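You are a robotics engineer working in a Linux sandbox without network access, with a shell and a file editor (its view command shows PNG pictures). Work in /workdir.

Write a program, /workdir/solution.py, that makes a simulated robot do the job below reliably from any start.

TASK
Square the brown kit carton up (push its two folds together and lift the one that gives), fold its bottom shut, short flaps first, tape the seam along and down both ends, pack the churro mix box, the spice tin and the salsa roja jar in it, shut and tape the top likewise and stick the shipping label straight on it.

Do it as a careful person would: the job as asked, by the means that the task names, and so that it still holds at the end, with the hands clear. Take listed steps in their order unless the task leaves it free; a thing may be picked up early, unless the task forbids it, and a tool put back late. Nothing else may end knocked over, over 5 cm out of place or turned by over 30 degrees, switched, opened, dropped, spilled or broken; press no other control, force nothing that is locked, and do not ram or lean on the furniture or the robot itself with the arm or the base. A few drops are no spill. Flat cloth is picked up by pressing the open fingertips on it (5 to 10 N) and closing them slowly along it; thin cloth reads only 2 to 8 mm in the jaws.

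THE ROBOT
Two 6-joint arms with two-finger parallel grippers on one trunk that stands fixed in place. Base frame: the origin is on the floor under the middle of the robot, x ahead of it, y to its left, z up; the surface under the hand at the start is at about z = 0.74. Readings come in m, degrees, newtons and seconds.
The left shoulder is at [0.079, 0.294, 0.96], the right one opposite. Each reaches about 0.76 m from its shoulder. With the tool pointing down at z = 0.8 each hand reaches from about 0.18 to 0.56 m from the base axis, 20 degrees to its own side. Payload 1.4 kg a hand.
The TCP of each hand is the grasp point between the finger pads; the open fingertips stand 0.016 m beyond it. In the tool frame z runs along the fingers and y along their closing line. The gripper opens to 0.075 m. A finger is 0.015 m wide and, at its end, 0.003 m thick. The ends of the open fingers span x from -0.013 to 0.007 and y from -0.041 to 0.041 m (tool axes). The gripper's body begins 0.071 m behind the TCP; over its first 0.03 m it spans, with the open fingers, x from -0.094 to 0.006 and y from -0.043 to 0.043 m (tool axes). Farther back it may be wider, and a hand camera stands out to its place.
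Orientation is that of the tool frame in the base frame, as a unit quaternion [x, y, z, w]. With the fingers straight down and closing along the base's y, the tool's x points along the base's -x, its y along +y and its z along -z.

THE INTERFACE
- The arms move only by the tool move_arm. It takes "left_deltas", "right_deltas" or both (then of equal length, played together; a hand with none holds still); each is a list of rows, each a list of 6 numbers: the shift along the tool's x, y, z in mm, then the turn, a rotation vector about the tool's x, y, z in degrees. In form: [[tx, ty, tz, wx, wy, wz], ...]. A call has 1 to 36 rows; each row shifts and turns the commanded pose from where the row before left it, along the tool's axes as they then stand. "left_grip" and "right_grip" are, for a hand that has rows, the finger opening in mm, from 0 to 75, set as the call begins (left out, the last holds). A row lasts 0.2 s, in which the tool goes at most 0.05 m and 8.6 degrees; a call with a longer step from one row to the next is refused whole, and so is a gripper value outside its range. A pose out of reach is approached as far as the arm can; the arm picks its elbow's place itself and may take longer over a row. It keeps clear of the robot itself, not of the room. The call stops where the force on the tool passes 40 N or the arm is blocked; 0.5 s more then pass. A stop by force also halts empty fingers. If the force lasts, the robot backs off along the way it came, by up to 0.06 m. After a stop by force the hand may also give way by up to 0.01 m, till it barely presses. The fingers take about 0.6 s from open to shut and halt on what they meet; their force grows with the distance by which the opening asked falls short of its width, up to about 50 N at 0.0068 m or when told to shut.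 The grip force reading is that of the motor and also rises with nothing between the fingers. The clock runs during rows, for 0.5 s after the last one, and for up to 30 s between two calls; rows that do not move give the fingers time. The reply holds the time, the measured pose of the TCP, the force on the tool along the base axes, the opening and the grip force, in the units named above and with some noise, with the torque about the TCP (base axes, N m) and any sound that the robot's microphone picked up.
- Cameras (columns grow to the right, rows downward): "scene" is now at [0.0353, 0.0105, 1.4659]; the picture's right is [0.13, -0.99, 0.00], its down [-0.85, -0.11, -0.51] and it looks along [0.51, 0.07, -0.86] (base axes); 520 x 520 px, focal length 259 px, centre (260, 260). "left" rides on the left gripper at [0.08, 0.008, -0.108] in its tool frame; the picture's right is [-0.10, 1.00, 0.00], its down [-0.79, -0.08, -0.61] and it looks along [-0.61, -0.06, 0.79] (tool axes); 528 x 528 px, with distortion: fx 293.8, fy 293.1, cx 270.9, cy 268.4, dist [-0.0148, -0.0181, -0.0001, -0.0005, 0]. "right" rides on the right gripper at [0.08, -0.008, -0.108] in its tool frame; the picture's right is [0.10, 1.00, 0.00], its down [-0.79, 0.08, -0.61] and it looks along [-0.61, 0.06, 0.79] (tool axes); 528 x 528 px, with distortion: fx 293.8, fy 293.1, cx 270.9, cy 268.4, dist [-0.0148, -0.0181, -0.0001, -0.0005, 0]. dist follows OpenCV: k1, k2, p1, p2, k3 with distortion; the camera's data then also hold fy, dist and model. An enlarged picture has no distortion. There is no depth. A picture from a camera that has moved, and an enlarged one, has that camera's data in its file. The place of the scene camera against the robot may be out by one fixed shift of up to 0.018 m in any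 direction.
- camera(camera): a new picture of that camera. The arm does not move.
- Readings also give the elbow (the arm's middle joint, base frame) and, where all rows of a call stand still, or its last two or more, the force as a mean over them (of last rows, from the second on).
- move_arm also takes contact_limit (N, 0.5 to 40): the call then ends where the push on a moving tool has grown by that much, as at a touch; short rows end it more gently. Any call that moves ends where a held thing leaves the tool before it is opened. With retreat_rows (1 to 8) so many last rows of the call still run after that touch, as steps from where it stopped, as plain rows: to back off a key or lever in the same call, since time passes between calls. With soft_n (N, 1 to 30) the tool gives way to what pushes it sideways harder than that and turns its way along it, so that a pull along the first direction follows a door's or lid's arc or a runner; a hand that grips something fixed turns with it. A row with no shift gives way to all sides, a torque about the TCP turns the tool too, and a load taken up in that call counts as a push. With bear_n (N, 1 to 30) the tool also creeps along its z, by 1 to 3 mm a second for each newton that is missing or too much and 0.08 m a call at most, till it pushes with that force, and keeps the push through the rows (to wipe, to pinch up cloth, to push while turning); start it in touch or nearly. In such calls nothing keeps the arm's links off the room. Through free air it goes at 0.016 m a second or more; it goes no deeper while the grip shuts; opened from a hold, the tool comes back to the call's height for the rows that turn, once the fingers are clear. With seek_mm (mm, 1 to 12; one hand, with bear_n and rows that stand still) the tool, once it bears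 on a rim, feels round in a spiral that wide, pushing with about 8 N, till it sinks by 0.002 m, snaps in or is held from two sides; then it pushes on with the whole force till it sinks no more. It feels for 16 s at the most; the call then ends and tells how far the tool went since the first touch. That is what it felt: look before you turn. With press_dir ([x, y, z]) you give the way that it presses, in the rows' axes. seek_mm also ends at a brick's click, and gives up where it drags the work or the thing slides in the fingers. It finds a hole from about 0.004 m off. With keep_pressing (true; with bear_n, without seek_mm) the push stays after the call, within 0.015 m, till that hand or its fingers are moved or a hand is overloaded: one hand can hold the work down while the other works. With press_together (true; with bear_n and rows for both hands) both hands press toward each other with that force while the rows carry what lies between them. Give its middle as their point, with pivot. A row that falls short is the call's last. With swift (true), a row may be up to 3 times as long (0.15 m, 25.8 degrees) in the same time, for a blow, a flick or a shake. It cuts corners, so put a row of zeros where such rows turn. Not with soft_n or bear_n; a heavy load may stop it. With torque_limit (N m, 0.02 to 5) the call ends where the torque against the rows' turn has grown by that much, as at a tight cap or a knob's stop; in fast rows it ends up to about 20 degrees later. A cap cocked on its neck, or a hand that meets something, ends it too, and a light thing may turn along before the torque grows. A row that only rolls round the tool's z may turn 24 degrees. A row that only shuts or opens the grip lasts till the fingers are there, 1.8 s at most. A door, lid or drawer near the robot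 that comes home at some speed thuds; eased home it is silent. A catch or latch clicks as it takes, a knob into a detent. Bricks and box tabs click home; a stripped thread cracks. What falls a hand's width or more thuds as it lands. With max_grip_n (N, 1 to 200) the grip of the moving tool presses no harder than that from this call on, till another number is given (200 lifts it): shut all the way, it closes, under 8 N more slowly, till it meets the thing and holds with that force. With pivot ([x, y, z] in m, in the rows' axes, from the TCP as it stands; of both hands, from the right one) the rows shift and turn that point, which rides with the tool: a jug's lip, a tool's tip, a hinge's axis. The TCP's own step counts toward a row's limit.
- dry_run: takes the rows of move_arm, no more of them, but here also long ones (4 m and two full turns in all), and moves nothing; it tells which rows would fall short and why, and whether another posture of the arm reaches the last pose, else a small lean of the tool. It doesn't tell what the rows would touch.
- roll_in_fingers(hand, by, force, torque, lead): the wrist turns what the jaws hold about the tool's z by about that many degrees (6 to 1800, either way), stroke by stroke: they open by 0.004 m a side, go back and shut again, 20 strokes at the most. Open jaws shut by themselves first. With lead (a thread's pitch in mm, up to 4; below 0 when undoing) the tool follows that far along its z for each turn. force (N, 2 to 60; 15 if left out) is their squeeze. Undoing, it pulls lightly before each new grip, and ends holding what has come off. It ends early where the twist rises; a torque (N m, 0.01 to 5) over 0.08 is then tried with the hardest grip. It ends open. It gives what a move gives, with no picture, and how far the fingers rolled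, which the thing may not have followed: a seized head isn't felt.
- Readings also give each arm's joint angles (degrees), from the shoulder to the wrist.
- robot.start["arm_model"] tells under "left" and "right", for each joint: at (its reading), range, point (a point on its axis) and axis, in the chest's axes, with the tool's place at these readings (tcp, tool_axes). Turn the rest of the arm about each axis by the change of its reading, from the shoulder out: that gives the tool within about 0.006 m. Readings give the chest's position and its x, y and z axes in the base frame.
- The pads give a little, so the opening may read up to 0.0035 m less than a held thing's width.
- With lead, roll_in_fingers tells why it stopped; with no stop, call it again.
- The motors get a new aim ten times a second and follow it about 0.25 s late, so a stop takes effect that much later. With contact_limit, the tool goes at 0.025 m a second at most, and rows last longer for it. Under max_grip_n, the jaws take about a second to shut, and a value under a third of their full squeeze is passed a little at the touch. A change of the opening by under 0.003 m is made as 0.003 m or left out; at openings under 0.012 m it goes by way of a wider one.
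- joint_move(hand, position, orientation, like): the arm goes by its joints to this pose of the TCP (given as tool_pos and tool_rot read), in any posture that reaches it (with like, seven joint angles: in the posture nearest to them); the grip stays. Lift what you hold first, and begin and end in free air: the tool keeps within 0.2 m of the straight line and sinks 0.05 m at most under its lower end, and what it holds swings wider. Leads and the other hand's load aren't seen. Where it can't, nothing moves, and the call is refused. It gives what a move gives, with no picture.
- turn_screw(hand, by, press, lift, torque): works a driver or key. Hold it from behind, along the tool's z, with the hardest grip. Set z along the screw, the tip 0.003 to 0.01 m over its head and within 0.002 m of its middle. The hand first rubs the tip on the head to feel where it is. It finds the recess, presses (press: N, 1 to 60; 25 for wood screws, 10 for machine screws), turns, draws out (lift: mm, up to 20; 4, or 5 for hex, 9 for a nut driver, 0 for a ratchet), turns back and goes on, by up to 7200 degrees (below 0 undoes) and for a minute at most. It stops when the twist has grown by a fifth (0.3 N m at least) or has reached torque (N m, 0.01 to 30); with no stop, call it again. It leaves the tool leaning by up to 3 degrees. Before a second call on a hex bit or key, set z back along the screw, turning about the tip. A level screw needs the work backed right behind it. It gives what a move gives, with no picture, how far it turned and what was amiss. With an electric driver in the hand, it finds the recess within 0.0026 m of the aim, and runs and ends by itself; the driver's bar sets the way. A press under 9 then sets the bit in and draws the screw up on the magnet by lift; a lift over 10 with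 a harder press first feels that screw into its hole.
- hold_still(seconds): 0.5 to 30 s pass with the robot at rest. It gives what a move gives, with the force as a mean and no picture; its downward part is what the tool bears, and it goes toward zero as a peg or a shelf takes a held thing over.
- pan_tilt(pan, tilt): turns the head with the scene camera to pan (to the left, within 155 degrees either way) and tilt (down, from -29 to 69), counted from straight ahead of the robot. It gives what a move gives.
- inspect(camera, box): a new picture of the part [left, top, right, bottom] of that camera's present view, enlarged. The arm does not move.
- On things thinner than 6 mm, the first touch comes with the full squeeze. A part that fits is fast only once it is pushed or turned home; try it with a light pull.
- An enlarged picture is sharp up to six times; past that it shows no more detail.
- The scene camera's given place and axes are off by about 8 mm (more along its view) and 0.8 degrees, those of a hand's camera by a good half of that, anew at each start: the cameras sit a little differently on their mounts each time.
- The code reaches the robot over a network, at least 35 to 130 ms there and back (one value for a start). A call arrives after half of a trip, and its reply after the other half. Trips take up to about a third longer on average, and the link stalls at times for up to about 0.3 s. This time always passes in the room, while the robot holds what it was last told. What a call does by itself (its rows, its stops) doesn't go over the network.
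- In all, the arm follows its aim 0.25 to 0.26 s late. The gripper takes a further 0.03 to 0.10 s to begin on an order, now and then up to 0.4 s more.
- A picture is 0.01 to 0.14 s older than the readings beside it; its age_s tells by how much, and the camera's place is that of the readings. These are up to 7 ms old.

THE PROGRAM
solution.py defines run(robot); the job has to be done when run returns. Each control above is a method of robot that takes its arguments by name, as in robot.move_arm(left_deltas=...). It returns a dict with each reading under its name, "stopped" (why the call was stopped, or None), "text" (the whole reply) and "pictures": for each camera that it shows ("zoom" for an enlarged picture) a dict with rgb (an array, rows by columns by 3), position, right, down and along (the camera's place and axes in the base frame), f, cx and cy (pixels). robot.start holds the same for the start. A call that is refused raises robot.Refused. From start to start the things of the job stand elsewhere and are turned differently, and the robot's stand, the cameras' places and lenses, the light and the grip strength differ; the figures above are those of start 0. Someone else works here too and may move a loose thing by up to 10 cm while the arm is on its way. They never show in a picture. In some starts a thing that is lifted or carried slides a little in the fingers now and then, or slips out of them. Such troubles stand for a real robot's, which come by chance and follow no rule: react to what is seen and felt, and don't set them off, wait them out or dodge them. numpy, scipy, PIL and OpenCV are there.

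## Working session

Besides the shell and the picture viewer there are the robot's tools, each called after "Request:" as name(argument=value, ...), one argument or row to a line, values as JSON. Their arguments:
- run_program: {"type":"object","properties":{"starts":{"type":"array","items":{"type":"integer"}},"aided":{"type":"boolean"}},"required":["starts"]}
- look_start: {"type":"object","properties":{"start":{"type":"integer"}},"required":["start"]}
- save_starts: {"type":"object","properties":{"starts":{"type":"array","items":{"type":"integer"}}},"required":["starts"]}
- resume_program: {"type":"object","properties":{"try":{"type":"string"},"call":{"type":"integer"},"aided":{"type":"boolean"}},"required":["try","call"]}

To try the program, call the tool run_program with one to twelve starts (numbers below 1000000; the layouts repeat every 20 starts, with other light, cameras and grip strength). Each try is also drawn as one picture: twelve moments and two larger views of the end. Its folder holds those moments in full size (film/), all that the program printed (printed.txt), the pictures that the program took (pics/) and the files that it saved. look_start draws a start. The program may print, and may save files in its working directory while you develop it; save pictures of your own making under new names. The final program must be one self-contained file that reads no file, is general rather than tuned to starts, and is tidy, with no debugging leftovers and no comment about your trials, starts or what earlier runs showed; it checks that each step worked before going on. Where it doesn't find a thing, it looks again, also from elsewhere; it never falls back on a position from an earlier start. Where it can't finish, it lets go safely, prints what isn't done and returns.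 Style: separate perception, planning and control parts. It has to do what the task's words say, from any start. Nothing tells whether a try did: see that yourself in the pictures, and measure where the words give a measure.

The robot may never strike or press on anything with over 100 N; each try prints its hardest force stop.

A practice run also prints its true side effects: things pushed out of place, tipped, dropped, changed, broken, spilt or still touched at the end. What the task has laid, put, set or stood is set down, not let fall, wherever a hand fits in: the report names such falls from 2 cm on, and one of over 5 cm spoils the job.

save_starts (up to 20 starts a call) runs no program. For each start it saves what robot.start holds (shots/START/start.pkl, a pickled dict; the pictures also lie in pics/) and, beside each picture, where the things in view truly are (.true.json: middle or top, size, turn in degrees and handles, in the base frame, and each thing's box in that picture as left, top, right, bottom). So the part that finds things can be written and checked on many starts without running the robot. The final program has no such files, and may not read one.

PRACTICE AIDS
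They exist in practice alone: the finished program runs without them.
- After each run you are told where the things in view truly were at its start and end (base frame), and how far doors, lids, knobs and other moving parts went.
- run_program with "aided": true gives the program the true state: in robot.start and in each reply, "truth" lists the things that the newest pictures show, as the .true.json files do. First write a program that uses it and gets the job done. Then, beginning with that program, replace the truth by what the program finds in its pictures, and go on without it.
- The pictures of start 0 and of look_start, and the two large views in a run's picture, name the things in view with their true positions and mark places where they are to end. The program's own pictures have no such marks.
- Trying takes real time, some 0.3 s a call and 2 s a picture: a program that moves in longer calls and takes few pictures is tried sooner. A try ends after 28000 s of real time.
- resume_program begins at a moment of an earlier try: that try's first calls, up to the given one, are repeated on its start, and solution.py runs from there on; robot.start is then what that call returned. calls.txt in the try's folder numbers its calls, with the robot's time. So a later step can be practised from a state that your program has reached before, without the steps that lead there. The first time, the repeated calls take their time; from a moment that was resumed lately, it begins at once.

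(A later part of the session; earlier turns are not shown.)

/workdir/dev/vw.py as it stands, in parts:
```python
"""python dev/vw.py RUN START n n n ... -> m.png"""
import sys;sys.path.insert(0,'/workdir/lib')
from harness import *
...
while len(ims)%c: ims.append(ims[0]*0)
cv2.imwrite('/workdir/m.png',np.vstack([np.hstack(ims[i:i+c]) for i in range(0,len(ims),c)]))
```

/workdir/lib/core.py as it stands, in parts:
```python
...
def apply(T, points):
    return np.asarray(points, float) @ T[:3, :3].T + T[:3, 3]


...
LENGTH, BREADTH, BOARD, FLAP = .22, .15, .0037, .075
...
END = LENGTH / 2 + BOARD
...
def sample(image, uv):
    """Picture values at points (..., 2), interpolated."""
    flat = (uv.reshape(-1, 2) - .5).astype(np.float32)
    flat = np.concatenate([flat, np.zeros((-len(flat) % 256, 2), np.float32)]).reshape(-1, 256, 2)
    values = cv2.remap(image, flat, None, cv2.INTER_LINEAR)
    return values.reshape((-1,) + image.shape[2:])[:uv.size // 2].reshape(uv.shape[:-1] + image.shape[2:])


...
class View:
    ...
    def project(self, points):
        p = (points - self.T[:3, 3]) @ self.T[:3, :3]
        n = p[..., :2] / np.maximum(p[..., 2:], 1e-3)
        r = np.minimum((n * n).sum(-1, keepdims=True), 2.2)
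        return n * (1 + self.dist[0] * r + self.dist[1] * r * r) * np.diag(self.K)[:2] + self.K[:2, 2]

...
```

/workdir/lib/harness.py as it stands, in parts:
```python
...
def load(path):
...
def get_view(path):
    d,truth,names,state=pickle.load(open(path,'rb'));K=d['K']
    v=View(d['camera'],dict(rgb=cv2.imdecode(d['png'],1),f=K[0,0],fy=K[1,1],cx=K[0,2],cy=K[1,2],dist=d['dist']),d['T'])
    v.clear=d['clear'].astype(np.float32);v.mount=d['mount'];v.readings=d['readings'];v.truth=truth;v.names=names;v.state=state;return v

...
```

```bash
cd /workdir && sed -n 1,95p src/30_vision.py; sed -n '/^def whole/,$p' lib/harness.py; cat dd
```

```text
# ======================================================================================
# Perception: pictures, colours and model fitting
# ======================================================================================

def ramp(value, zero, one):
    return np.clip((value - zero) / (one - zero), 0, 1)


def sample(image, uv):
    """Picture values at points (..., 2), interpolated."""
    flat = (uv.reshape(-1, 2) - .5).astype(np.float32)
    flat = np.concatenate([flat, np.zeros((-len(flat) % 256, 2), np.float32)]).reshape(-1, 256, 2)
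    values = cv2.remap(image, flat, None, cv2.INTER_LINEAR)
    return values.reshape((-1,) + image.shape[2:])[:uv.size // 2].reshape(uv.shape[:-1] + image.shape[2:])


def closed(paint):
    """Paints over print and other fine marks."""
    return cv2.morphologyEx(paint, cv2.MORPH_CLOSE, cv2.getStructuringElement(cv2.MORPH_ELLIPSE, (11, 11)))


def rounded(paint):
    """Fills the holes and bays that glare leaves in each patch."""
    filled = np.zeros(paint.shape, np.uint8)
    for outline in cv2.findContours((paint > .5).astype(np.uint8), cv2.RETR_EXTERNAL, cv2.CHAIN_APPROX_SIMPLE)[0]:
        cv2.fillConvexPoly(filled, cv2.convexHull(outline), 1)
    return np.maximum(paint, cv2.erode(filled, np.ones((3, 3), np.uint8)))


def grown(paint, faint):
    """Adds the faint patches that touch a painted one."""
    labels = cv2.connectedComponents((np.maximum(paint, faint) > .5).astype(np.uint8))[1]
    return np.maximum(paint, faint * np.isin(labels, labels[paint > .9]))


def picture_pose(picture):
    return pose(picture["position"], frame(picture["along"], np.array(picture["right"])))


class View:
    """A picture with its camera's pose, its colour channels and the parts that the robot hides."""

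    def __init__(self, camera, picture, T):
        self.camera, self.T, self.rgb = camera, T, picture["rgb"]
        self.K = np.array([[picture["f"], 0, picture["cx"]], [0, picture.get("fy", picture["f"]), picture["cy"]],
                           [0, 0, 1.]])
        self.dist = np.array(picture.get("dist", np.zeros(5)), float)
        log = np.log(cv2.GaussianBlur(self.rgb.astype(np.float32), (0, 0), .8) + 4)
        self.light, self.green, self.blue = log[..., 1], log[..., 1] - log[..., 0], log[..., 2] - log[..., 1]
        self.clear = np.ones(self.light.shape, np.float32)
        self.paints = {}

    def project(self, points):
        p = (points - self.T[:3, 3]) @ self.T[:3, :3]
        n = p[..., :2] / np.maximum(p[..., 2:], 1e-3)
        r = np.minimum((n * n).sum(-1, keepdims=True), 2.2)
        return n * (1 + self.dist[0] * r + self.dist[1] * r * r) * np.diag(self.K)[:2] + self.K[:2, 2]

    def rays(self, uv):
        n = cv2.undistortPoints(np.array(uv, float).reshape(-1, 1, 2), self.K, self.dist).reshape(-1, 2)
        return np.c_[n, np.ones(len(n))] @ self.T[:3, :3].T

    def distance(self, points):
        return np.linalg.norm(points - self.T[:3, 3], axis=-1)

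    def hide(self, middles, radii):
        """Marks what lies behind these balls as unseen."""
        depth = (middles - self.T[:3, 3]) @ self.T[:3, 2]
        for uv, d, r in zip(self.project(middles), depth, radii):
            if d > r + .01 and np.abs(uv).max() < 3000:
                cv2.circle(self.clear, tuple(int(c) for c in uv), int(self.K[0, 0] * (r + .004) / d) + 3, 0, -1)

    def paint(self, colour):
        """How far each pixel has the named colour, from 0 to 1."""
        if colour not in self.paints:
            self.paints[colour] = self.mix(colour).astype(np.float32)
        return self.paints[colour]

    def mix(self, colour):
        green, blue = self.green, self.blue
        if colour == "brown":
            return ramp(green, -.08, -.16) * ramp(green, -.6, -.5) * ramp(blue, -.14, -.22) * ramp(blue, -.75, -.6)
        if colour == "wood":
            return self.paint("brown") * ramp(green, -.17, -.23)
        if colour == "orange":
            return ramp(green, -.45, -.65) * ramp(blue, -.6, -.9)
        if colour == "red":
            return ramp(green, -.55, -.85) * ramp(blue, -.75, -.5)
        if colour == "crimson":
            return closed(ramp(green - .8 * blue, -.2, -.45) * ramp(green, -.4, -.6))
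        if colour == "tape":
            return ramp(blue, -.6, -.75)
        if colour == "warm":
def whole(robot,resume=None,first=0,last=99):
    Bench.belief=lambda b:b.carton and b.carton.faces()
    b=load(resume) if resume else Job(robot)
    trace(b);watch(b);spy_on(b)
    if DRY: robot.r.job=b
    try:
        for k,step in list(enumerate(b.steps()))[first:last]:
            b.attempt(*step[1:]);say('DONE',k,step[0]);save(b,str(k))
            if k in(3,8,9) and not DRY: snap(b,b.carton.lid[:3,3],.16)
    except Failure: traceback.print_exc(limit=-3,file=sys.stdout)
    if last==99:
        b.let_go()
        if GUN in b.homes: b.return_gun()
        b.let_go()
        if b.carton.stance==ON_BOTTOM and not DRY: ends(b)
    return b
#!/bin/sh
# dry runs, two at a time; prints failures and totals
cd /workdir; ./build.sh ${SCRIPT:-dev/full.py}
printf '%s\n' "$@" | xargs -P2 -I{} sh -c 'timeout 400 python dry.py {} > /tmp/d{}.txt 2>&1'
for s in "$@"; do grep -E "${PAT:-^==|FAIL|Error|core.py|False \[|found}" /tmp/d$s.txt | cut -c1-170 | head -${N:-12}; done
```

```bash
cd /workdir && cat > /tmp/bs.py <<'E'
import sys; sys.path.insert(0,'/workdir/lib')
from harness import *
import re
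al=np.linspace(-END+.007,END-.007,22)
ims=[]
for d in sorted(glob.glob('/workdir/runs/06[59]_start*')):
    for l in open(d+'/log.txt'):
        m=re.match(r'\[(\d+) \d+s\] DONE (3|8)',l)
        if not m: continue
        job=pickle.load(open(d+f'/ck_{m[2]}.pkl','rb'))[0]
        for n in range(int(m[1]),int(m[1])-4,-1):
            if os.path.exists(d+f'/view_{n:03d}.pkl'):
                v=get_view(d+f'/view_{n:03d}.pkl')[0]
                if v.camera=='scene': break
        c=job.carton
        P=apply(c.lid,[[(-a,y,BOARD) for y in(-.05,-.042,-.012,-.007,.007,.012,.042,.05)] for a in al])
        b=sample(v.blue,v.project(P));cl=sample(v.clear,v.project(P)).min(1)
        con=np.median(b[:,[0,1,6,7]])-b[:,2:6].mean(1)
        print(d[-11:],m[2],' '.join('%2d'%(x*100) if k>.5 else ' .' for x,k in zip(con,cl)))
        G=apply(c.lid,np.stack([*np.meshgrid(np.linspace(-.13,.13,200),np.linspace(.045,-.045,70)),np.full((70,200),BOARD)],-1))
        im=sample(v.rgb,v.project(G))[...,::-1].copy();cv2.putText(im,d[-2:]+'/'+m[2],(70,12),0,.4,(0,0,0),1);ims.append(im)
ims+= [0*ims[0]]*(-len(ims)%6)
cv2.imwrite('/workdir/m.png',np.vstack([np.hstack(ims[k:k+6]) for k in range(0,len(ims),6)]))
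E
python /tmp/bs.py
```

```text
Traceback (most recent call last):
  File "/tmp/bs.py", line 13, in <module>
    v=get_view(d+f'/view_{n:03d}.pkl')[0]
      ~~~~~~~~~~~~~~~~~~~~~~~~~~~~~~~~^^^
TypeError: 'View' object is not subscriptable
```

View /workdir/m.png

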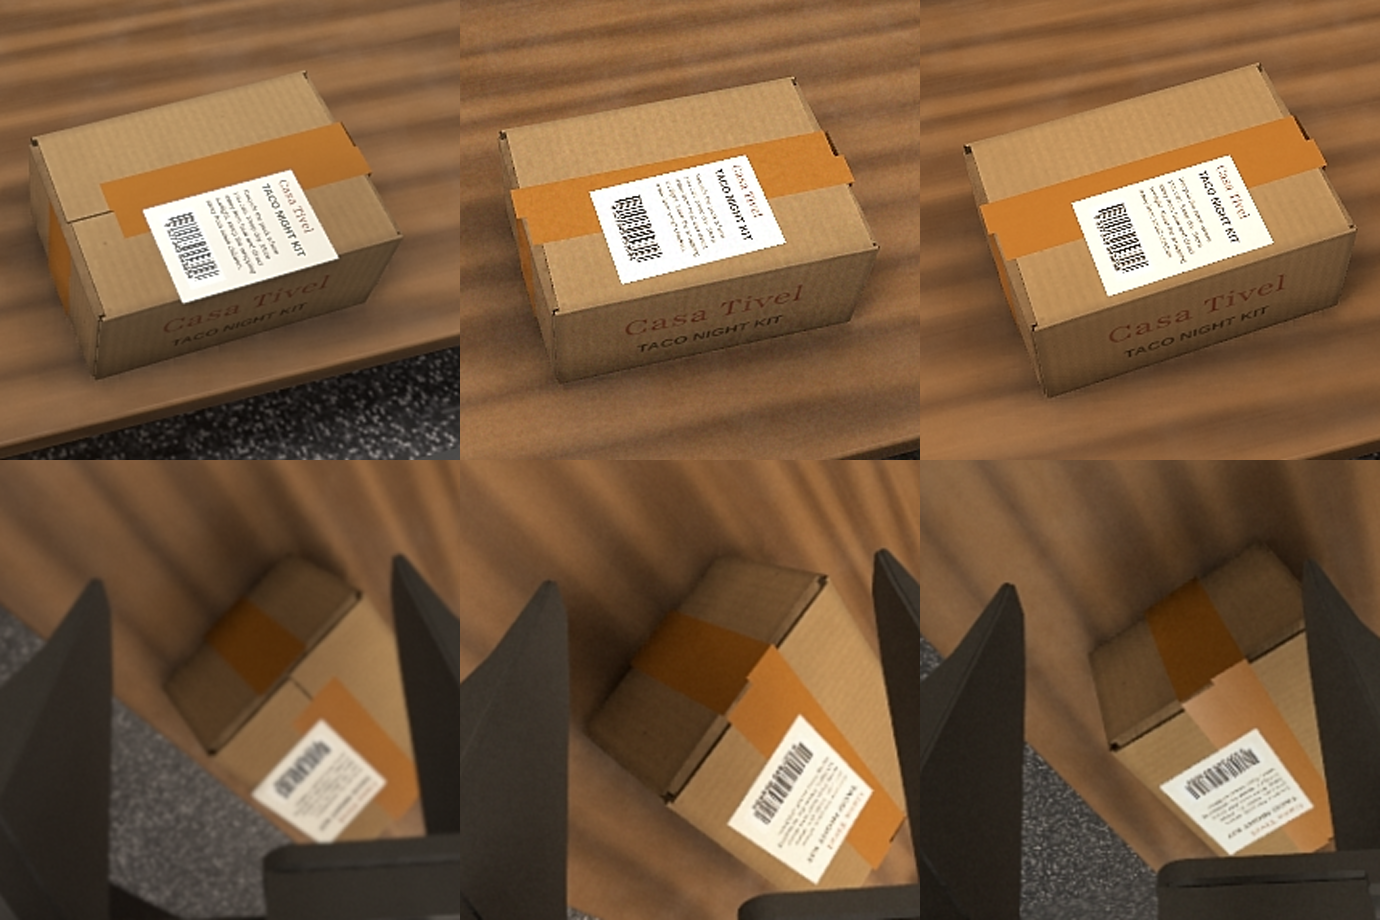

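```bash
cd /workdir; wc -l src/*.py; cat /tmp/ed.py; cat src/60_rig.py
```

```text
   121 src/00_geometry.py
   140 src/10_arm.py
   150 src/20_things.py
   303 src/30_vision.py
   196 src/35_find.py
   114 src/40_calibration.py
   173 src/50_room.py
   141 src/52_handling.py
   461 src/54_carton.py
   122 src/56_packing.py
    89 src/58_places.py
   320 src/60_rig.py
   282 src/70_bench.py
   102 src/75_roller.py
   673 src/80_job.py
    16 src/90_run.py
  3403 total
def sub(path, old, new):
    path='/workdir/src/'+[f for f in __import__('os').listdir('/workdir/src') if f.startswith(path)][0]
    s=open(path).read(); assert s.count(old)==1,(path,old[:60],s.count(old)); open(path,'w').write(s.replace(old,new))
def cut(path, start, end, new):
    path='/workdir/src/'+[f for f in __import__('os').listdir('/workdir/src') if f.startswith(path)][0]
    s=open(path).read(); assert s.count(start)==1,(path,start,s.count(start)); a=s.index(start); b=s.index(end,a+1); open(path,'w').write(s[:a]+new+s[b:])


# ======================================================================================
# Control: the robot, moved in true (calibrated) poses
# ======================================================================================

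ROW_TIME, ROW_SHIFT, ROW_TURN, ROWS_A_CALL = .2, .048, 8.2, 36
SAGGING = .061  # an arm that ends its rows much farther than this below its command counts as blocked


class Stopped(Failure):
    """The robot ended a move early."""


class Load:
    """What a hand carries: its name, its pose in the tool frame, its weight and where that acts."""

    def __init__(self, name, T, weight=0., middle=(0, 0, 0)):
        self.name, self.T, self.weight, self.middle = name, T, weight, apply(T, middle)


class Rig:
    def __init__(self, robot, room):
        self.robot, self.room, self.calibration = robot, room, Calibration()
        self.reply, self.read_poses, self.readings, self.widths = {}, {}, {}, {}
        self.read(robot.start)
        self.commanded = dict(self.read_poses)
        self.aims = {hand: Aim(self.tool(hand)) for hand in HANDS}
        self.shares = dict.fromkeys(HANDS, 1.)  # of the aims' forces
        self.openings = dict(self.widths)
        self.loads = {hand: None for hand in HANDS}
        self.routes = {hand: [] for hand in HANDS}
        self.scene = robot.start["pictures"]["scene"]

    def read(self, reply):
        self.reply = reply
        for hand in HANDS:
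            self.read_poses[hand] = pose(reply[hand + "_tool_pos"], Rotation.from_quat(reply[hand + "_tool_rot"]).as_matrix())
            self.readings[hand] = np.delete(reply[hand + "_joint angles"], 2)
            exact = inverse(hand, self.read_poses[hand])[0]
            if np.abs(exact - self.readings[hand]).max() < .5:
                self.readings[hand] = exact
            self.widths[hand] = reply[hand + "_gripper_width"]

    def angles(self, hand):
        return self.readings[hand] + self.calibration.offsets[hand]

    def tool(self, hand):
        return forward(hand, self.angles(hand))

    def balls(self, hand, width=None):
        load = self.loads[hand]
        carried = thing_balls(load.name, load.T) if load else NO_BALLS
        return np.vstack([hand_balls(self.widths[hand] if width is None else width), carried])

    def body(self, hand):
        return arm_balls(hand, self.angles(hand), self.balls(hand))

    def recalibrate(self, calibration):
        self.calibration = calibration
        self.aims = {hand: Aim(self.tool(hand)) for hand in HANDS}

    def command_for(self, hand, q, aim=None, share=1.):
        """The pose to command so that the arm comes to rest at the true angles q, with a share of the aim's force."""
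        ahead = q - self.calibration.offsets[hand]
        if self.loads[hand]:
            ahead = ahead + give(hand, q, self.loads[hand].middle, self.loads[hand].weight * Z)
        if aim is not None and aim.force.any():
            ahead = ahead + share * straining(hand, q, aim.at, aim.force)[0]
        return forward(hand, np.clip(ahead, LIMITS[:, 0] + .5, LIMITS[:, 1] - .5))

    def rows(self, hand, poses):
        steps = [inv(a) @ b for a, b in zip([self.commanded[hand], *poses], poses)]
        return [np.r_[1000 * step[:3, 3], rotation_vector(step[:3, :3])].tolist() for step in steps]

    def send(self, commands, openings=None, tries=2, **options):
        """Plays equally long lists of commanded poses, one per row; it goes on where an arm has only stuck for a moment."""
        for first in range(0, max(len(poses) for poses in commands.values()), ROWS_A_CALL):
            call = dict(options)
            for hand, poses in commands.items():
                poses = poses[first:first + ROWS_A_CALL]
                call[hand + "_deltas"], self.commanded[hand] = self.rows(hand, poses), poses[-1]
                if first == 0 and hand in (openings or {}):
                    self.openings[hand] = openings[hand]
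                    call[hand + "_grip"] = 1000 * float(openings[hand])
            self.read(self.robot.move_arm(**call))
            stop = self.reply["stopped"]
            if stop:
                held, self.commanded = self.commanded, dict(self.read_poses)
                blocked = re.search(r"row (\d+) \((\w+) hand.*blocked", stop)
                if blocked and tries and blocked[2] in commands:
                    hand, rest = blocked[2], {hand: poses[first + int(blocked[1]) - 1:] for hand, poses in commands.items()}
                    if gap(self.commanded[hand], rest[hand][0])[0] < .06:
                        rest.setdefault(OTHER[hand], [held[OTHER[hand]]] * len(rest[hand]))
                        return self.send(self.paced(rest), None, tries - 1, **options)
                self.halt()

    def halt(self):
        self.commanded, self.aims = dict(self.read_poses), {hand: Aim(self.tool(hand)) for hand in HANDS}
        raise Stopped(self.reply["stopped"])

    def sags(self, hand, T):
        return self.loads[hand] and gap(self.command_for(hand, inverse(hand, T)[0]), T)[0] > SAGGING

    def drive(self, commands, openings=None, **options):
        """Plays the commands as rows, but goes by the joints where an arm comes to hover with a load that makes it sag."""
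        for hand, poses in list(commands.items()):
            if not self.aims[hand].force.any() and self.sags(hand, self.aims[hand].T):
                first = max([k + 1 for k, T in enumerate(poses[:-1]) if not self.sags(hand, T)], default=0)
                if first:
                    self.send({hand: poses[:first]}, **options)
                for T in commands.pop(hand)[first:]:
                    if not self.restate(hand, T):
                        self.send(self.paced({hand: [T]}))
        if commands:
            self.send(commands, openings, **options)

    def crowded(self, commands, openings):
        """Whether the robot would cut the rows short because a commanded arm meets the other one or the trunk."""
        bodies = [arm_balls(hand, inverse(hand, np.array(commands.get(hand, [self.commanded[hand]])))[0],
                            hand_balls(max(self.widths[hand], openings.get(hand, 0)))) for hand in HANDS]
        if apart(*bodies).min() > .03 and all(clearance(*body, PLATFORM).min() > .008 for body in bodies):
            return False
        rows = {hand + "_deltas": self.rows(hand, poses[::-1 - len(poses) // 12][::-1]) for hand, poses in commands.items()}
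        return "would meet" in self.robot.dry_run(**rows)["text"]

    def along(self, paths, share, speed, turning):
        """The commands, row by row, that take the hands through their aims with a share of the forces."""
        commands = {hand: [] for hand in paths}
        last, aims = dict(self.commanded), dict(self.aims)

        def command(hand, aim):
            return self.command_for(hand, reaching(hand, aim.T), aim, share)

        for k in range(max(len(path) for path in paths.values())):
            goals = {hand: path[min(k, len(path) - 1)] for hand, path in paths.items()}
            ends = {hand: command(hand, aim) for hand, aim in goals.items()}
            spans = np.array([gap(last[hand], ends[hand]) for hand in paths]).max(0)
            count = max(1, int(np.ceil((spans / [speed, turning]).max() / ROW_TIME - .1)))
            for hand in paths:
                drift = inv(command(hand, aims[hand])) @ last[hand]
                for t in np.arange(1, count + 1) / count:
                    commands[hand].append(command(hand, aims[hand].toward(goals[hand], t)) @ between(drift, np.eye(4), t))
            last.update(ends)
            aims.update(goals)
        return commands

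    def stroke(self, paths, speed=.12, turning=35, openings=None, wait=0., heedless=False, **options):
        """Takes the hands through their lists of aims or poses, in step and in straight lines; with less force where they crowd."""
        paths = {hand: [a if isinstance(a, Aim) else Aim(a) for a in path] for hand, path in paths.items()}
        pressing = {hand: [aim] for hand, aim in self.aims.items() if aim.force.any()}
        for share in (1, .88, .76, .64, .5):
            commands = self.along(paths if share == 1 else {**pressing, **paths}, share, speed, turning)
            if heedless or not self.crowded(commands, openings or {}):
                break
        else:
            raise Failure("the robot is in its own way")
        self.aims.update({hand: path[-1] for hand, path in paths.items()})
        self.shares.update(dict.fromkeys(commands, share))
        rest = round(wait / ROW_TIME)
        self.drive(self.paced({hand: poses + poses[-1:] * rest for hand, poses in commands.items()}), openings, **options)

    def relax(self):
        """Ends all pressing, and reckons anew from where the hands then are."""
        self.stroke({hand: [self.tool(hand)] for hand in HANDS}, heedless=True)
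        for hand in HANDS:
            if gap(self.tool(hand), self.aims[hand].T)[0] > .012:
                self.commanded[hand], self.aims[hand] = self.command_for(hand, self.angles(hand)), Aim(self.tool(hand))

    def paced(self, commands, factor=1):
        """Splits the rows that are too long."""
        result = {hand: [] for hand in commands}
        last = dict(self.commanded)
        for poses in zip(*commands.values()):
            spans = np.array([gap(last[hand], T) for hand, T in zip(commands, poses)]).max(0)
            count = int((spans / [ROW_SHIFT, ROW_TURN]).max() / factor) + 1
            for hand, T in zip(commands, poses):
                result[hand] += [between(last[hand], T, (k + 1) / count) for k in range(count)]
                last[hand] = T
        return result

    def grip(self, openings, wait=.4, **options):
        self.send({hand: [self.commanded[hand]] * max(1, round(wait / ROW_TIME)) for hand in openings}, openings, **options)

    def pause(self, seconds):
        while seconds > .4:
            self.read(self.robot.hold_still(seconds=min(seconds, 30.)))
            seconds -= 30

    def travel(self, goals, openings=None):
        """Brings the hands to their poses through free air, together where they can."""
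        changes = {hand: width for hand, width in (openings or {}).items() if abs(width - self.openings[hand]) > .001}
        if changes:
            self.grip(changes, .2, max_grip_n=200)
        solids = self.room.without()
        balls = {hand: self.balls(hand, changes.get(hand)) for hand in HANDS}
        targets = {hand: reaching(hand, T) for hand, T in goals.items()}
        for order in itertools.permutations(goals):
            at, routes = {hand: self.angles(hand) for hand in HANDS}, {}
            try:
                for hand in order:
                    other = arm_balls(OTHER[hand], at[OTHER[hand]], balls[OTHER[hand]])
                    routes[hand] = find_route(hand, at[hand], targets[hand], balls[hand], solids, other, self.routes[hand])
                    at[hand] = targets[hand]
                break
            except Failure:
                if order[-1] == next(iter(goals)):
                    raise
        self.routes.update(routes)
        pace = 1 if any(self.loads[hand] for hand in goals) else 2
        rows = {hand: self.timed(hand, route, pace) for hand, route in routes.items()}
        if len(rows) == 2:
            first, second = order
            for delay in range(len(rows[first]) + 1):
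                timing = {first: rows[first], second: rows[second][:1] * delay + rows[second]}
                count = max(len(q) for q in timing.values())
                timing = {hand: np.array(q + q[-1:] * (count - len(q))) for hand, q in timing.items()}
                if apart(*(arm_balls(hand, timing[hand], balls[hand]) for hand in HANDS)).min() > .03:
                    break
            rows = timing
        commands = {hand: [self.command_for(hand, q) for q in angles[1:]] for hand, angles in rows.items()}
        self.aims.update({hand: Aim(T) for hand, T in goals.items()})
        self.drive(self.paced(commands, pace), **({"swift": True} if pace > 1 else {}))
        for hand, T in goals.items():
            if (np.array(gap(self.tool(hand), T)) > np.array([.007, 2.5]) * (2 if self.loads[hand] else 1)).any():
                self.restate(hand, self.commanded[hand])
            if (np.array(gap(self.tool(hand), T)) > [.025, 10]).any():
                raise Failure(f"the {hand} hand does not arrive")

    def restate(self, hand, T):
        """Gives the commanded pose outright, if the robot takes it; rows only add to it, and it is lost at every stop."""
        try:
            self.read(self.robot.joint_move(hand=hand, position=T[:3, 3].tolist(), like=list(self.reply[hand + "_joint angles"]),
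                                            orientation=Rotation.from_matrix(T[:3, :3]).as_quat().tolist()))
        except self.robot.Refused:
            return False
        self.commanded[hand] = T
        if self.reply["stopped"]:
            self.halt()
        return True

    @staticmethod
    def timed(hand, route, pace):
        """The joint angles at each row of a route, slower around its corners."""
        rows = [route[0]]
        for a, b in zip(route, route[1:]):
            tools = forward(hand, np.linspace(a, b, 9))
            span = max((np.array(gap(p, q)) / [ROW_SHIFT, ROW_TURN]).max() for p, q in zip(tools, tools[1:])) * 8.3
            steps = np.ones(int(span / pace) + 1 + (pace > 1))
            steps[[0, -1]] = 1 / pace
            rows += [a + (b - a) * t for t in np.cumsum(steps) / steps.sum()]
        return rows

    def settle(self, *hands, within=.002):
        """Moves hands that stand in free air by what they still lack to their aims."""
        commands = {}
        for hand in hands:
            lack = self.aims[hand].T @ inv(self.tool(hand))
            distance, angle = gap(self.aims[hand].T, self.tool(hand))
            if distance > within or angle > 1.5:
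                commands[hand] = [lack @ self.commanded[hand]]
        if commands:
            self.send(self.paced(commands))

    def holds(self, hand):
        """Whether the jaws are still as far apart as their load keeps them."""
        load = self.loads[hand]
        return load is not None and (load.name == LABEL or abs(self.widths[hand] - gripped_width(load.name, load.T[1, :3])) < .007)

    def idle(self, hand):
        return self.loads[hand] is None and not self.aims[hand].force.any()

    def lag(self, hand):
        """From where the aimed point of the tool is to where it should be."""
        aim = self.aims[hand]
        return apply(aim.T, aim.at) - apply(self.tool(hand), aim.at)

    def exerted(self, hand):
        """The force that the aimed point of the tool exerts, judged by the yielding of the joints."""
        aim, q = self.aims[hand], self.angles(hand)
        share = self.shares[hand] * straining(hand, q, aim.at, aim.force)[1]
        return share * aim.force + np.linalg.solve(compliance(hand, q, aim.at), self.lag(hand))

    def lift_off(self, hand, height=.04):
        """Ends a downward press where the hand has come to be, so that it drags nothing along."""
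        here = shifted(self.aims[hand].T, -self.lag(hand) * [1, 1, 0])
        self.stroke({hand: [here, raised(hand, here, height)]}, speed=.15)

    def heard(self, sound):
        return any(sound in line.partition("heard:")[2] for line in self.reply["text"].splitlines())

    def force_for(self, hand, shift):
        """The force that takes the aimed point of the tool most of this way against a steady resistance."""
        return np.linalg.solve(compliance(hand, self.angles(hand), self.aims[hand].at) + .001 * np.eye(3), shift)

    def face_table(self):
        """Turns the head, where the scene camera rides on it, to the middle of the table."""
        if "head pan, tilt" in self.robot.start:
            self.read(self.robot.pan_tilt(pan=-15, tilt=57))
            self.scene = self.robot.camera(camera="scene")["pictures"]["scene"]

    def view(self, camera, around=None, bare=()):
        """A new view; the scene camera's is enlarged to the given points. What a bare hand holds is not masked."""
        if around is None:
            picture = self.robot.camera(camera=camera)["pictures"][camera]
        else:
            whole = View("scene", self.scene, picture_pose(self.scene) @ self.calibration.errors["scene"])
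            uv, size = whole.project(around), np.array(whole.rgb.shape[1::-1])
            low, high = np.clip(uv.min(0), 0, size - 60), np.clip(uv.max(0), 60, size)
            picture = self.robot.inspect(camera="scene", box=[int(c) for c in (*low, *high)])["pictures"]["zoom"]
        view = View(camera, picture, picture_pose(picture))
        view.readings = dict(self.readings)
        view.mount = view.T if camera == "scene" else inv(self.read_poses[camera]) @ view.T
        view.T = self.calibration.camera_pose(view)
        for hand in HANDS:
            view.hide(*(arm_balls(hand, self.angles(hand), hand_balls(self.widths[hand])) if hand in bare else self.body(hand)))
        if camera == "scene" and np.linalg.norm(view.T[:2, 3]) > .2:
            view.hide(np.linspace([0, 0, .6], [0, 0, 1.45], 30), np.full(30, .035))
            view.hide(np.array([[.03, y, 1.47] for y in (-.05, 0, .05)]), np.full(3, .06))
        return view
```

```bash
cd /workdir; cat src/70_bench.py src/75_roller.py src/90_run.py
```

```text
# ======================================================================================
# Control: keeping track of the things on the table, and carrying them
# ======================================================================================

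SURE, LIKELY = .4, .3  # the least fits at which a thing counts as seen
NEAR, FAR = (.02, .02, 8), (.12, .12, 30)


class NoWay(Failure):
    """No plan was found, so nothing has moved."""


def planned(plan, score, what):
    if score <= -9:
        raise NoWay(f"there is no way to {what}")
    return plan


class Bench:
    def __init__(self, robot):
        self.room = Room()
        self.rig = Rig(robot, self.room)
        self.table = None
        self.carton = None
        self.poses, self.homes = {}, {}
        self.packed = {}  # poses in the carton
        self.fallen = {}  # the poses at which things have slipped out of the fingers

    def rest(self, *hands):
        goals = {hand: rest_pose(hand) for hand in hands if gap(self.rig.tool(hand), rest_pose(hand))[0] > .04}
        if goals:
            self.rig.travel(goals)

    def idle_hands(self):
        return [hand for hand in HANDS if self.rig.idle(hand)]

    def overview(self):
        return [self.rig.view("scene", CORNERS * [.3, .24, .04] + [.5, y, TABLE + .04]) for y in (.25, -.17, -.6)]

    def survey(self):
        """Finds all things and calibrates the arms and cameras on them."""
        rig, room = self.rig, self.room
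        room.solids["unknown"] = UNKNOWN
        rig.face_table()
        rig.travel({hand: rest_pose(hand) for hand in HANDS}, dict.fromkeys(HANDS, OPEN))
        views = self.overview()
        self.table, (carton, fit) = find_table(views), find_flat_carton(views)
        if fit < .15:
            raise Failure("the flat carton is not to be seen")
        carton = carton.place
        found = {name: find_thing(views, name, whereabouts(name, carton, self.table)) for name in SHAPES}
        looks = [look_poses(hand, apply(planar(*carton, TABLE), [.075 - .11 * SIDE[hand], 0, 0]), room.without(), 5)
                 for hand in HANDS]
        for poses in zip(*looks):
            rig.travel(dict(zip(HANDS, poses)))
            views += [rig.view(hand) for hand in HANDS]
        calibration, carton, places, share = calibrate(views, carton, {n: p for n, (p, q) in found.items() if q > SURE})
        if share < .6:
            raise Failure("the cameras do not agree on the things' places")
        rig.recalibrate(calibration)
        self.table = find_table(views[:3])
        room.solids[LEAFLET] = leaflet_solids(find_leaflet(views[:3], carton)[0])
        self.note_carton(Carton(carton, corner=FLAT))
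        self.poses = {}
        for name, place in places.items():
            self.confirm(name, views, resting(name, *place))
        for name in sorted(set(SHAPES) - set(self.poses)):
            self.find(name, whereabouts(name, carton, self.table), views)
        del room.solids["unknown"]

    def note(self, name, T):
        self.poses[name], self.room.solids[name] = T, thing_solids(name, T)
        if name == LABEL:
            self.room.solids["feeder"] = [solid(T, FEEDER_SIZE, FEEDER_MIDDLE)]

    def note_carton(self, carton):
        self.carton, self.room.solids["carton"] = carton, sheets(carton.faces())

    def look_from(self, hand, target):
        rig = self.rig
        rig.travel({hand: look_poses(hand, target, self.room.without(), 1, rig.body(OTHER[hand]))[0]}, {hand: OPEN})
        rig.pause(.5)
        return rig.view(hand)

    def sight_carton(self, *guesses, hand=None):
        """The best fit of the carton in a new view, near the guesses or else far around them; the first is favoured."""
        middle = self.carton.T[:3, 3]
        views = [self.look_from(hand, middle) if hand else self.rig.view("scene", middle + CORNERS * [.2, .25, .1])]
        fits = [fit_carton(views, guess, NEAR) for guess in guesses]
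        if max(fit for _, fit in fits) < .5:
            fits += [fit_carton(views, guess, FAR) for guess in guesses]
        carton, fit = fits[np.argmax([fit + .04 * (k % len(guesses) == 0) for k, (_, fit) in enumerate(fits)])]
        skews = (-7, 7) if fit < .5 and carton.loose and carton.corner > 70 else ()
        return max([(carton, fit)] + [fit_carton(views, carton.but(corner=carton.corner + skew), NEAR) for skew in skews],
                   key=lambda found: found[1])

    def see_carton(self, *other_guesses):
        """Measures the carton; if need be with the idle hands out of the way, and then with their cameras."""
        found = self.sight_carton(self.carton, *other_guesses)
        for hand in [None] * bool(self.idle_hands()) + self.idle_hands()[::-1]:
            if found[1] < SURE:
                self.rest(*set(self.idle_hands()) - {hand})
                found = max(found, self.sight_carton(self.carton, *other_guesses, hand=hand), key=lambda found: found[1])
        if found[1] > LIKELY:
            self.note_carton(found[0])
        return found[1] > LIKELY

    def expect_carton(self):
        """Makes sure that the carton has stayed in its place while the hands came to it."""
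        carton, fit = self.sight_carton(self.carton)
        if fit > SURE and carton.off(self.carton.place) > .016:
            self.note_carton(carton)
            raise Failure("the carton is not where it was")

    def confirm(self, name, views, T):
        """Whether the views show the thing about at this pose; if so, its true pose is noted."""
        lie = lie_of(name, T)
        place, fit = fit_thing(views, name, place_of(T), (.012, .012, 8), lie)
        if fit > SURE:
            self.note(name, resting(name, *place) @ lie)
        return fit > SURE

    def find(self, name, where=None, views=()):
        """Looks for a thing with the scene camera, then with the idle hands from above."""
        where = where or on_table(self.table)
        others = [apply(T, ROLL * (other == GUN)) for other, T in self.poses.items()
                  if other not in (name, LABEL) and other in self.room.solids]
        stands = [solid(self.carton.lid, 2 * np.array([END + .01, FLANK + .01, BOARD]))] * (self.carton.stance != LYING)
        stands += self.room.solids.get("feeder", []) * (name != LABEL)
        levels = [T[2, 3] + half[2] - TABLE for T, half in stands]

        def allowed(lie):
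            def holds(x, y):
                over = [(np.abs(apply(inv(T), np.stack([x, y, 0 * x], -1))) < half)[..., :2].all(-1) for T, half in stands]
                under = np.max([0 * x] + [level * inside for level, inside in zip(levels, over)], 0)
                return np.all([where(x, y), np.abs(under - lie[2, 3]) < .055] + [np.hypot(x - p[0], y - p[1]) > .04 for p in others], 0)
            return holds

        if not views:
            self.rest(*self.idle_hands())
        views, lies = list(views) or self.overview(), [FLAT_LIE]
        hands = sorted(self.idle_hands(), reverse=name == GUN)
        lookouts = [(hand, (self.table[0] + depth, SIDE[hand] * y))
                    for hand in hands for depth, y in ((.15, .15), (.25, .05), (.15, .35 if hand == LEFT else .5))]
        if name in self.fallen:
            lies += fallen_lies(name) + [pose(level * Z) for level in levels]
            lookouts = [(hand, self.fallen[name][:2, 3]) for hand in hands[:1]] + lookouts
        for hand, target in [(None, None)] + lookouts:
            if hand:
                self.rest(*set(self.idle_hands()) - {hand})
                views.append(self.look_from(hand, np.array([*target, TABLE])))
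            place, fit, lie = max(((*find_thing(some, name, allowed(lie), lie), lie) for some in (views, views[-1:]) for lie in lies),
                                  key=lambda found: found[1] + .15 * (found[2] is FLAT_LIE))
            if fit > SURE:
                return self.note(name, resting(name, *place) @ lie)
        raise Failure(f"the {name} is not to be seen")

    def take(self, hand, name, grasp):
        """Picks a thing up; false, after a new look for it, if it is not where it was or is missed."""
        rig, believed = self.rig, self.poses[name]
        rig.travel({hand: backed(believed @ grasp, APPROACH)}, {hand: OPEN})
        rig.pause(.5)
        views = [rig.view(hand)]
        neighbours = [other for other in GOODS if other != name and other in self.room.solids and gap(self.poses[other], believed)[0] < .13]
        for other in neighbours:
            self.confirm(other, views, self.poses[other])
        if not self.confirm(name, views, believed):
            self.find(name)
            self.note(name, min(self.poses[name] @ symmetries(name), key=lambda T: gap(T, believed)[1]))
            if (np.array(gap(self.poses[name], believed)) > [.015, 16 if name == JAR else 10]).any():
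                return False
            rig.travel({hand: backed(self.poses[name] @ grasp, APPROACH)}, {hand: OPEN})
        at, balls = self.poses[name] @ grasp, hand_balls(OPEN)
        if any(clearance(apply(at, balls[:, :3]), balls[:, 3], self.room.solids[other]) < -.001 for other in neighbours):
            return False
        rig.stroke({hand: [backed(at, .045), at]}, wait=.2)
        if gap(rig.tool(hand), at)[0] < .012:
            rig.grip({hand: 0}, max_grip_n=SQUEEZES[name])
            if abs(rig.widths[hand] - gripped_width(name, grasp[:3, 1])) < .006:
                del self.room.solids[name]
                self.homes.setdefault(name, self.poses[name])
                rig.loads[hand] = Load(name, inv(rig.tool(hand)) @ self.poses[name], WEIGHTS[name], ROLL * (name == GUN))
                rig.stroke({hand: [shifted(at, (.05 if name == GUN else .02) * Z)]})
                return True
        rig.grip({hand: OPEN}, max_grip_n=200)
        rig.stroke({hand: [backed(at, APPROACH)]})
        self.find(name)
        return False

    def gun_has_pivoted(self):
        """Looks whether the gun's weight has turned it between the pads, and if so notes how it is held now."""
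        rig, load = self.rig, self.rig.loads[RIGHT]
        angle = find_droop(rig.view(RIGHT, bare=[RIGHT]), rig.tool(RIGHT), load.T)
        if abs(angle) > 7:
            rig.loads[RIGHT] = Load(GUN, drooped(load.T, angle), load.weight, ROLL)
        return abs(angle) > 7

    def put(self, hand, goal):
        """Sets what the hand holds down at the goal and backs away."""
        rig = self.rig
        if rig.loads[hand].name == GUN:
            self.gun_has_pivoted()
        load = rig.loads[hand]
        at = goal @ inv(load.T)
        rig.travel({hand: shifted(at, (.04 if load.name == GUN else .02) * Z)})
        rig.stroke({hand: [shifted(at, -.002 * Z)]}, speed=.08)
        if not rig.holds(hand):
            raise Failure(f"the {load.name} has slipped out of the fingers")
        rig.loads[hand] = None
        rig.stroke({hand: [at]})
        rig.grip({hand: OPEN}, max_grip_n=200)
        self.note(load.name, resting(load.name, *place_of(rig.tool(hand) @ load.T)))
        rig.stroke({hand: [backed(at, APPROACH)]}, speed=.2)
        if not self.confirm(load.name, [rig.view(hand)], self.poses[load.name]):
            self.find(load.name)

    def carry(self, name, choose, hands=HANDS):
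        """Carries a thing to the best of the goals; choose() gives these and their costs."""
        for _ in range(3):
            hand, grasp, goal = plan_transfer(name, self.poses[name], *choose(), self.room.without(name), hands)
            self.rest(*set(self.idle_hands()) - {hand})
            if self.take(hand, name, grasp):
                return self.put(hand, goal)
        raise Failure(f"the {name} could not be picked up")

    def lay_flat(self, name):
        """Rolls a fallen thing back, a quarter turn at a time: it is let go where it tips the rest of the way."""
        def choose():
            quarters = quarters_rolled(self.poses[name])
            places = free_places(name, self.poses[name][:2, 3], self.table, self.room.without(name, "table"), Swept(cartons=[self.carton]))
            rolls = (-105, -112) if abs(quarters) == 2 else (28 * quarters, 38 * quarters)
            goals = [places @ pose(rise * Z) @ tipped(name, roll) for rise in (0, .013) for roll in rolls]
            return np.concatenate(goals), np.concatenate([effort(places, self.poses[name]) + .15 * k for k in range(4)])

        for _ in range(4):
            if (np.array(gap(lie_of(name, self.poses[name]), FLAT_LIE)) < [.005, 5]).all():
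                return
            self.carry(name, choose)
        raise Failure(f"the {name} does not lie as it should")

    def retrieve(self, name):
        """Sees to a thing that has slipped out of the fingers."""
        if name not in self.room.solids:
            T = inv(self.carton.ground) @ self.fallen[name]
            if name in GOODS and self.carton.stance == ON_BOTTOM and (np.abs(T[:2, 3]) < [END - .02, FLANK - .02]).all():
                self.packed[name] = resting_in(name, T)
                return
            self.find(name)
        self.lay_flat(name)

    def back_off(self):
        """Draws the hands back from whatever they touch, each the way that gains it most room."""
        rig, solids = self.rig, self.room.without()
        for hand in HANDS:
            if rig.loads[hand] and not rig.holds(hand):
                self.fallen[rig.loads[hand].name] = rig.tool(hand) @ rig.loads[hand].T
                rig.loads[hand] = None
            if not rig.loads[hand] and rig.openings[hand] < rig.widths[hand] - .0007:
                rig.grip({hand: min(rig.widths[hand] + .015, OPEN)}, max_grip_n=200)
        with contextlib.suppress(Stopped):
            rig.relax()
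        for hand in 4 * sorted(HANDS, key=lambda hand: bool(rig.loads[hand])):
            T = rig.tool(hand)
            ways = unit([Z, -T[:3, 2], Z - T[:3, 2], Z - T[:3, 2] + SIDE[hand] * Y - X, Z + SIDE[hand] * Y, Z + X])
            q, margin = inverse(hand, np.array([T] + [shifted(T, .04 * way) for way in ways]))
            body = arm_balls(hand, q, rig.balls(hand))
            rooms = np.minimum([clearance(*body, solids), apart(body, rig.body(OTHER[hand])) - .01], .04)
            gains = np.where(margin > 0, rooms.min(0) + rooms.sum(0), -1)
            if rooms[:, 0].min() < .025 and gains[1:].max() > -1:
                rig.stroke({hand: [shifted(T, .04 * ways[gains[1:].argmax()])]}, speed=.08, heedless=True)

    def let_go(self):
        """Frees the hands, sets down what they hold and takes them to their rests."""
        self.back_off()
        self.rest(*self.idle_hands())
        for hand in HANDS:
            load = self.rig.loads[hand]
            if load and load.name != LABEL:
                self.put(hand, self.poses[load.name])
        self.rest(*HANDS)


# ======================================================================================
# Control: the tape gun's roller
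# ======================================================================================

FEELING = 2.5  # a touch too light for tape to stick


class Roller:
    """Guides the roller along the tape's way.

    Sight and touch tell how far it is off its reckoned place: by one shift in the room and one that turns with the gun.
    """

    def __init__(self, rig, carton):
        self.rig, self.carton = rig, carton
        self.errors, self.doubt = np.zeros(6), np.diag([.007, .007, .007, .009, .006, .004]) ** 2
        self.aside, self.drag, self.left_lag = 0., 0., None
        self.follow()

    def gun(self):
        return self.rig.tool(RIGHT) @ self.rig.loads[RIGHT].T

    def error(self, gun):
        return self.errors[:3] + gun[:3, :3] @ self.errors[3:]

    def learn(self, direction, value, noise):
        """Takes in the error that was measured along a direction, and tells by how much that was a surprise."""
        row = np.r_[direction, direction @ self.gun()[:3, :3]]
        gain, surprise = self.doubt @ row / (row @ self.doubt @ row + noise ** 2), value - row @ self.errors
        self.errors, self.doubt = self.errors + gain * surprise, self.doubt - np.outer(gain, row @ self.doubt)
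        return surprise

    def follow(self):
        """While the left hand holds the carton, it feels how that sways or slides."""
        lag = None if self.rig.idle(LEFT) else self.rig.lag(LEFT) * [1, 1, 0]
        if lag is not None and self.left_lag is not None:
            self.carton = self.carton.but(place=self.carton.place + self.left_lag - lag)
        self.left_lag = lag

    def sight(self):
        """Measures the gun with the scene camera, unless its hub is hidden."""
        view = self.rig.view("scene", apply(self.gun(), HUB) + .06 * CORNERS, bare=[RIGHT])
        values, directions, fit = find_hub(view, self.gun())
        if fit > SURE:
            for direction, value in zip(directions, values):
                self.learn(direction, value, .005)

    def aim(self, along, elevation, off=0., force=0., drag=0.):
        gun, push = on_seam(self.carton, along, elevation, off)
        held = self.rig.loads[RIGHT].T
        return Aim(shifted(gun, self.aside * gun[:3, 2] - self.error(gun)) @ inv(held),
                   force * push + drag * np.cross(push, gun[:3, 2]), apply(held, ROLLER))

    def glide(self, *steps):
        """Takes the roller through places (along, elevation, off) without pressing."""
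        self.rig.stroke({RIGHT: [self.aim(*step) for step in steps]})
        self.follow()

    def bear(self, along, elevation, force=LAYING, rolling=False):
        """Presses at a place, or rolls to it; tells how much deeper than expected the roller went."""
        rig = self.rig
        rig.stroke({RIGHT: [self.aim(along, elevation, 0, force, rolling * self.drag)]}, speed=.1)
        self.follow()
        gun, push = on_seam(self.carton, along, elevation)
        error = (apply(gun, ROLLER) - apply(self.gun(), ROLLER)) @ push
        if rolling and error - self.error(gun) @ push < -.015:
            raise Failure("the roller has run off the carton")
        self.doubt[:3, :3] += .003 ** 2 * np.outer(push, push)
        self.drag = rolling * np.clip(rig.exerted(RIGHT) @ np.cross(push, gun[:3, 2]), -1.5, 2.5)
        return -self.learn(push, error, .001)

    def feel(self, along, elevation):
        """Feels for the carton and stays just off it."""
        if np.linalg.norm(self.rig.lag(RIGHT)) > .009:
            self.rig.restate(RIGHT, self.rig.commanded[RIGHT])
        for _ in range(4):
            deeper = self.bear(along, elevation, FEELING)
            self.glide((along, elevation, .002))
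            if deeper < .008:
                return
        raise Failure("the roller does not meet the carton")

    def land(self, along, elevation):
        """Comes down on the carton from close by, since a press from afar makes the roller swerve."""
        self.feel(along, elevation)
        self.bear(along, elevation)

    def roll(self, places, taped):
        """Rolls from the first place through the others. Where no tape is heard to run on bare card, it tries again to either side."""
        for start, end in zip(places, places[1:]):
            for swerve in (0, .013, -.026, None):
                self.bear(*end, LAYING + .5 * bool(swerve), rolling=True)
                if taped or self.rig.heard("rip"):
                    break
                if swerve is None:
                    raise Failure("the tape does not take")
                self.glide((*end, .01))
                self.aside += swerve
                self.glide((*start, .01))
                self.land(*start)


def run(robot):
    job = Job(robot)
    steps = job.steps()
    try:
        while steps:
            job.attempt(*steps[0][1:])
            steps.pop(0)
    except (Failure, robot.Refused) as failure:
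        print(f"Stopped because {failure}. Not done:", "; ".join(step[0] for step in steps))
    for ending in (job.let_go, job.return_gun, job.let_go):
        try:
            ending()
        except (Failure, robot.Refused) as failure:
            print(f"Could not tidy up: {failure}")
```

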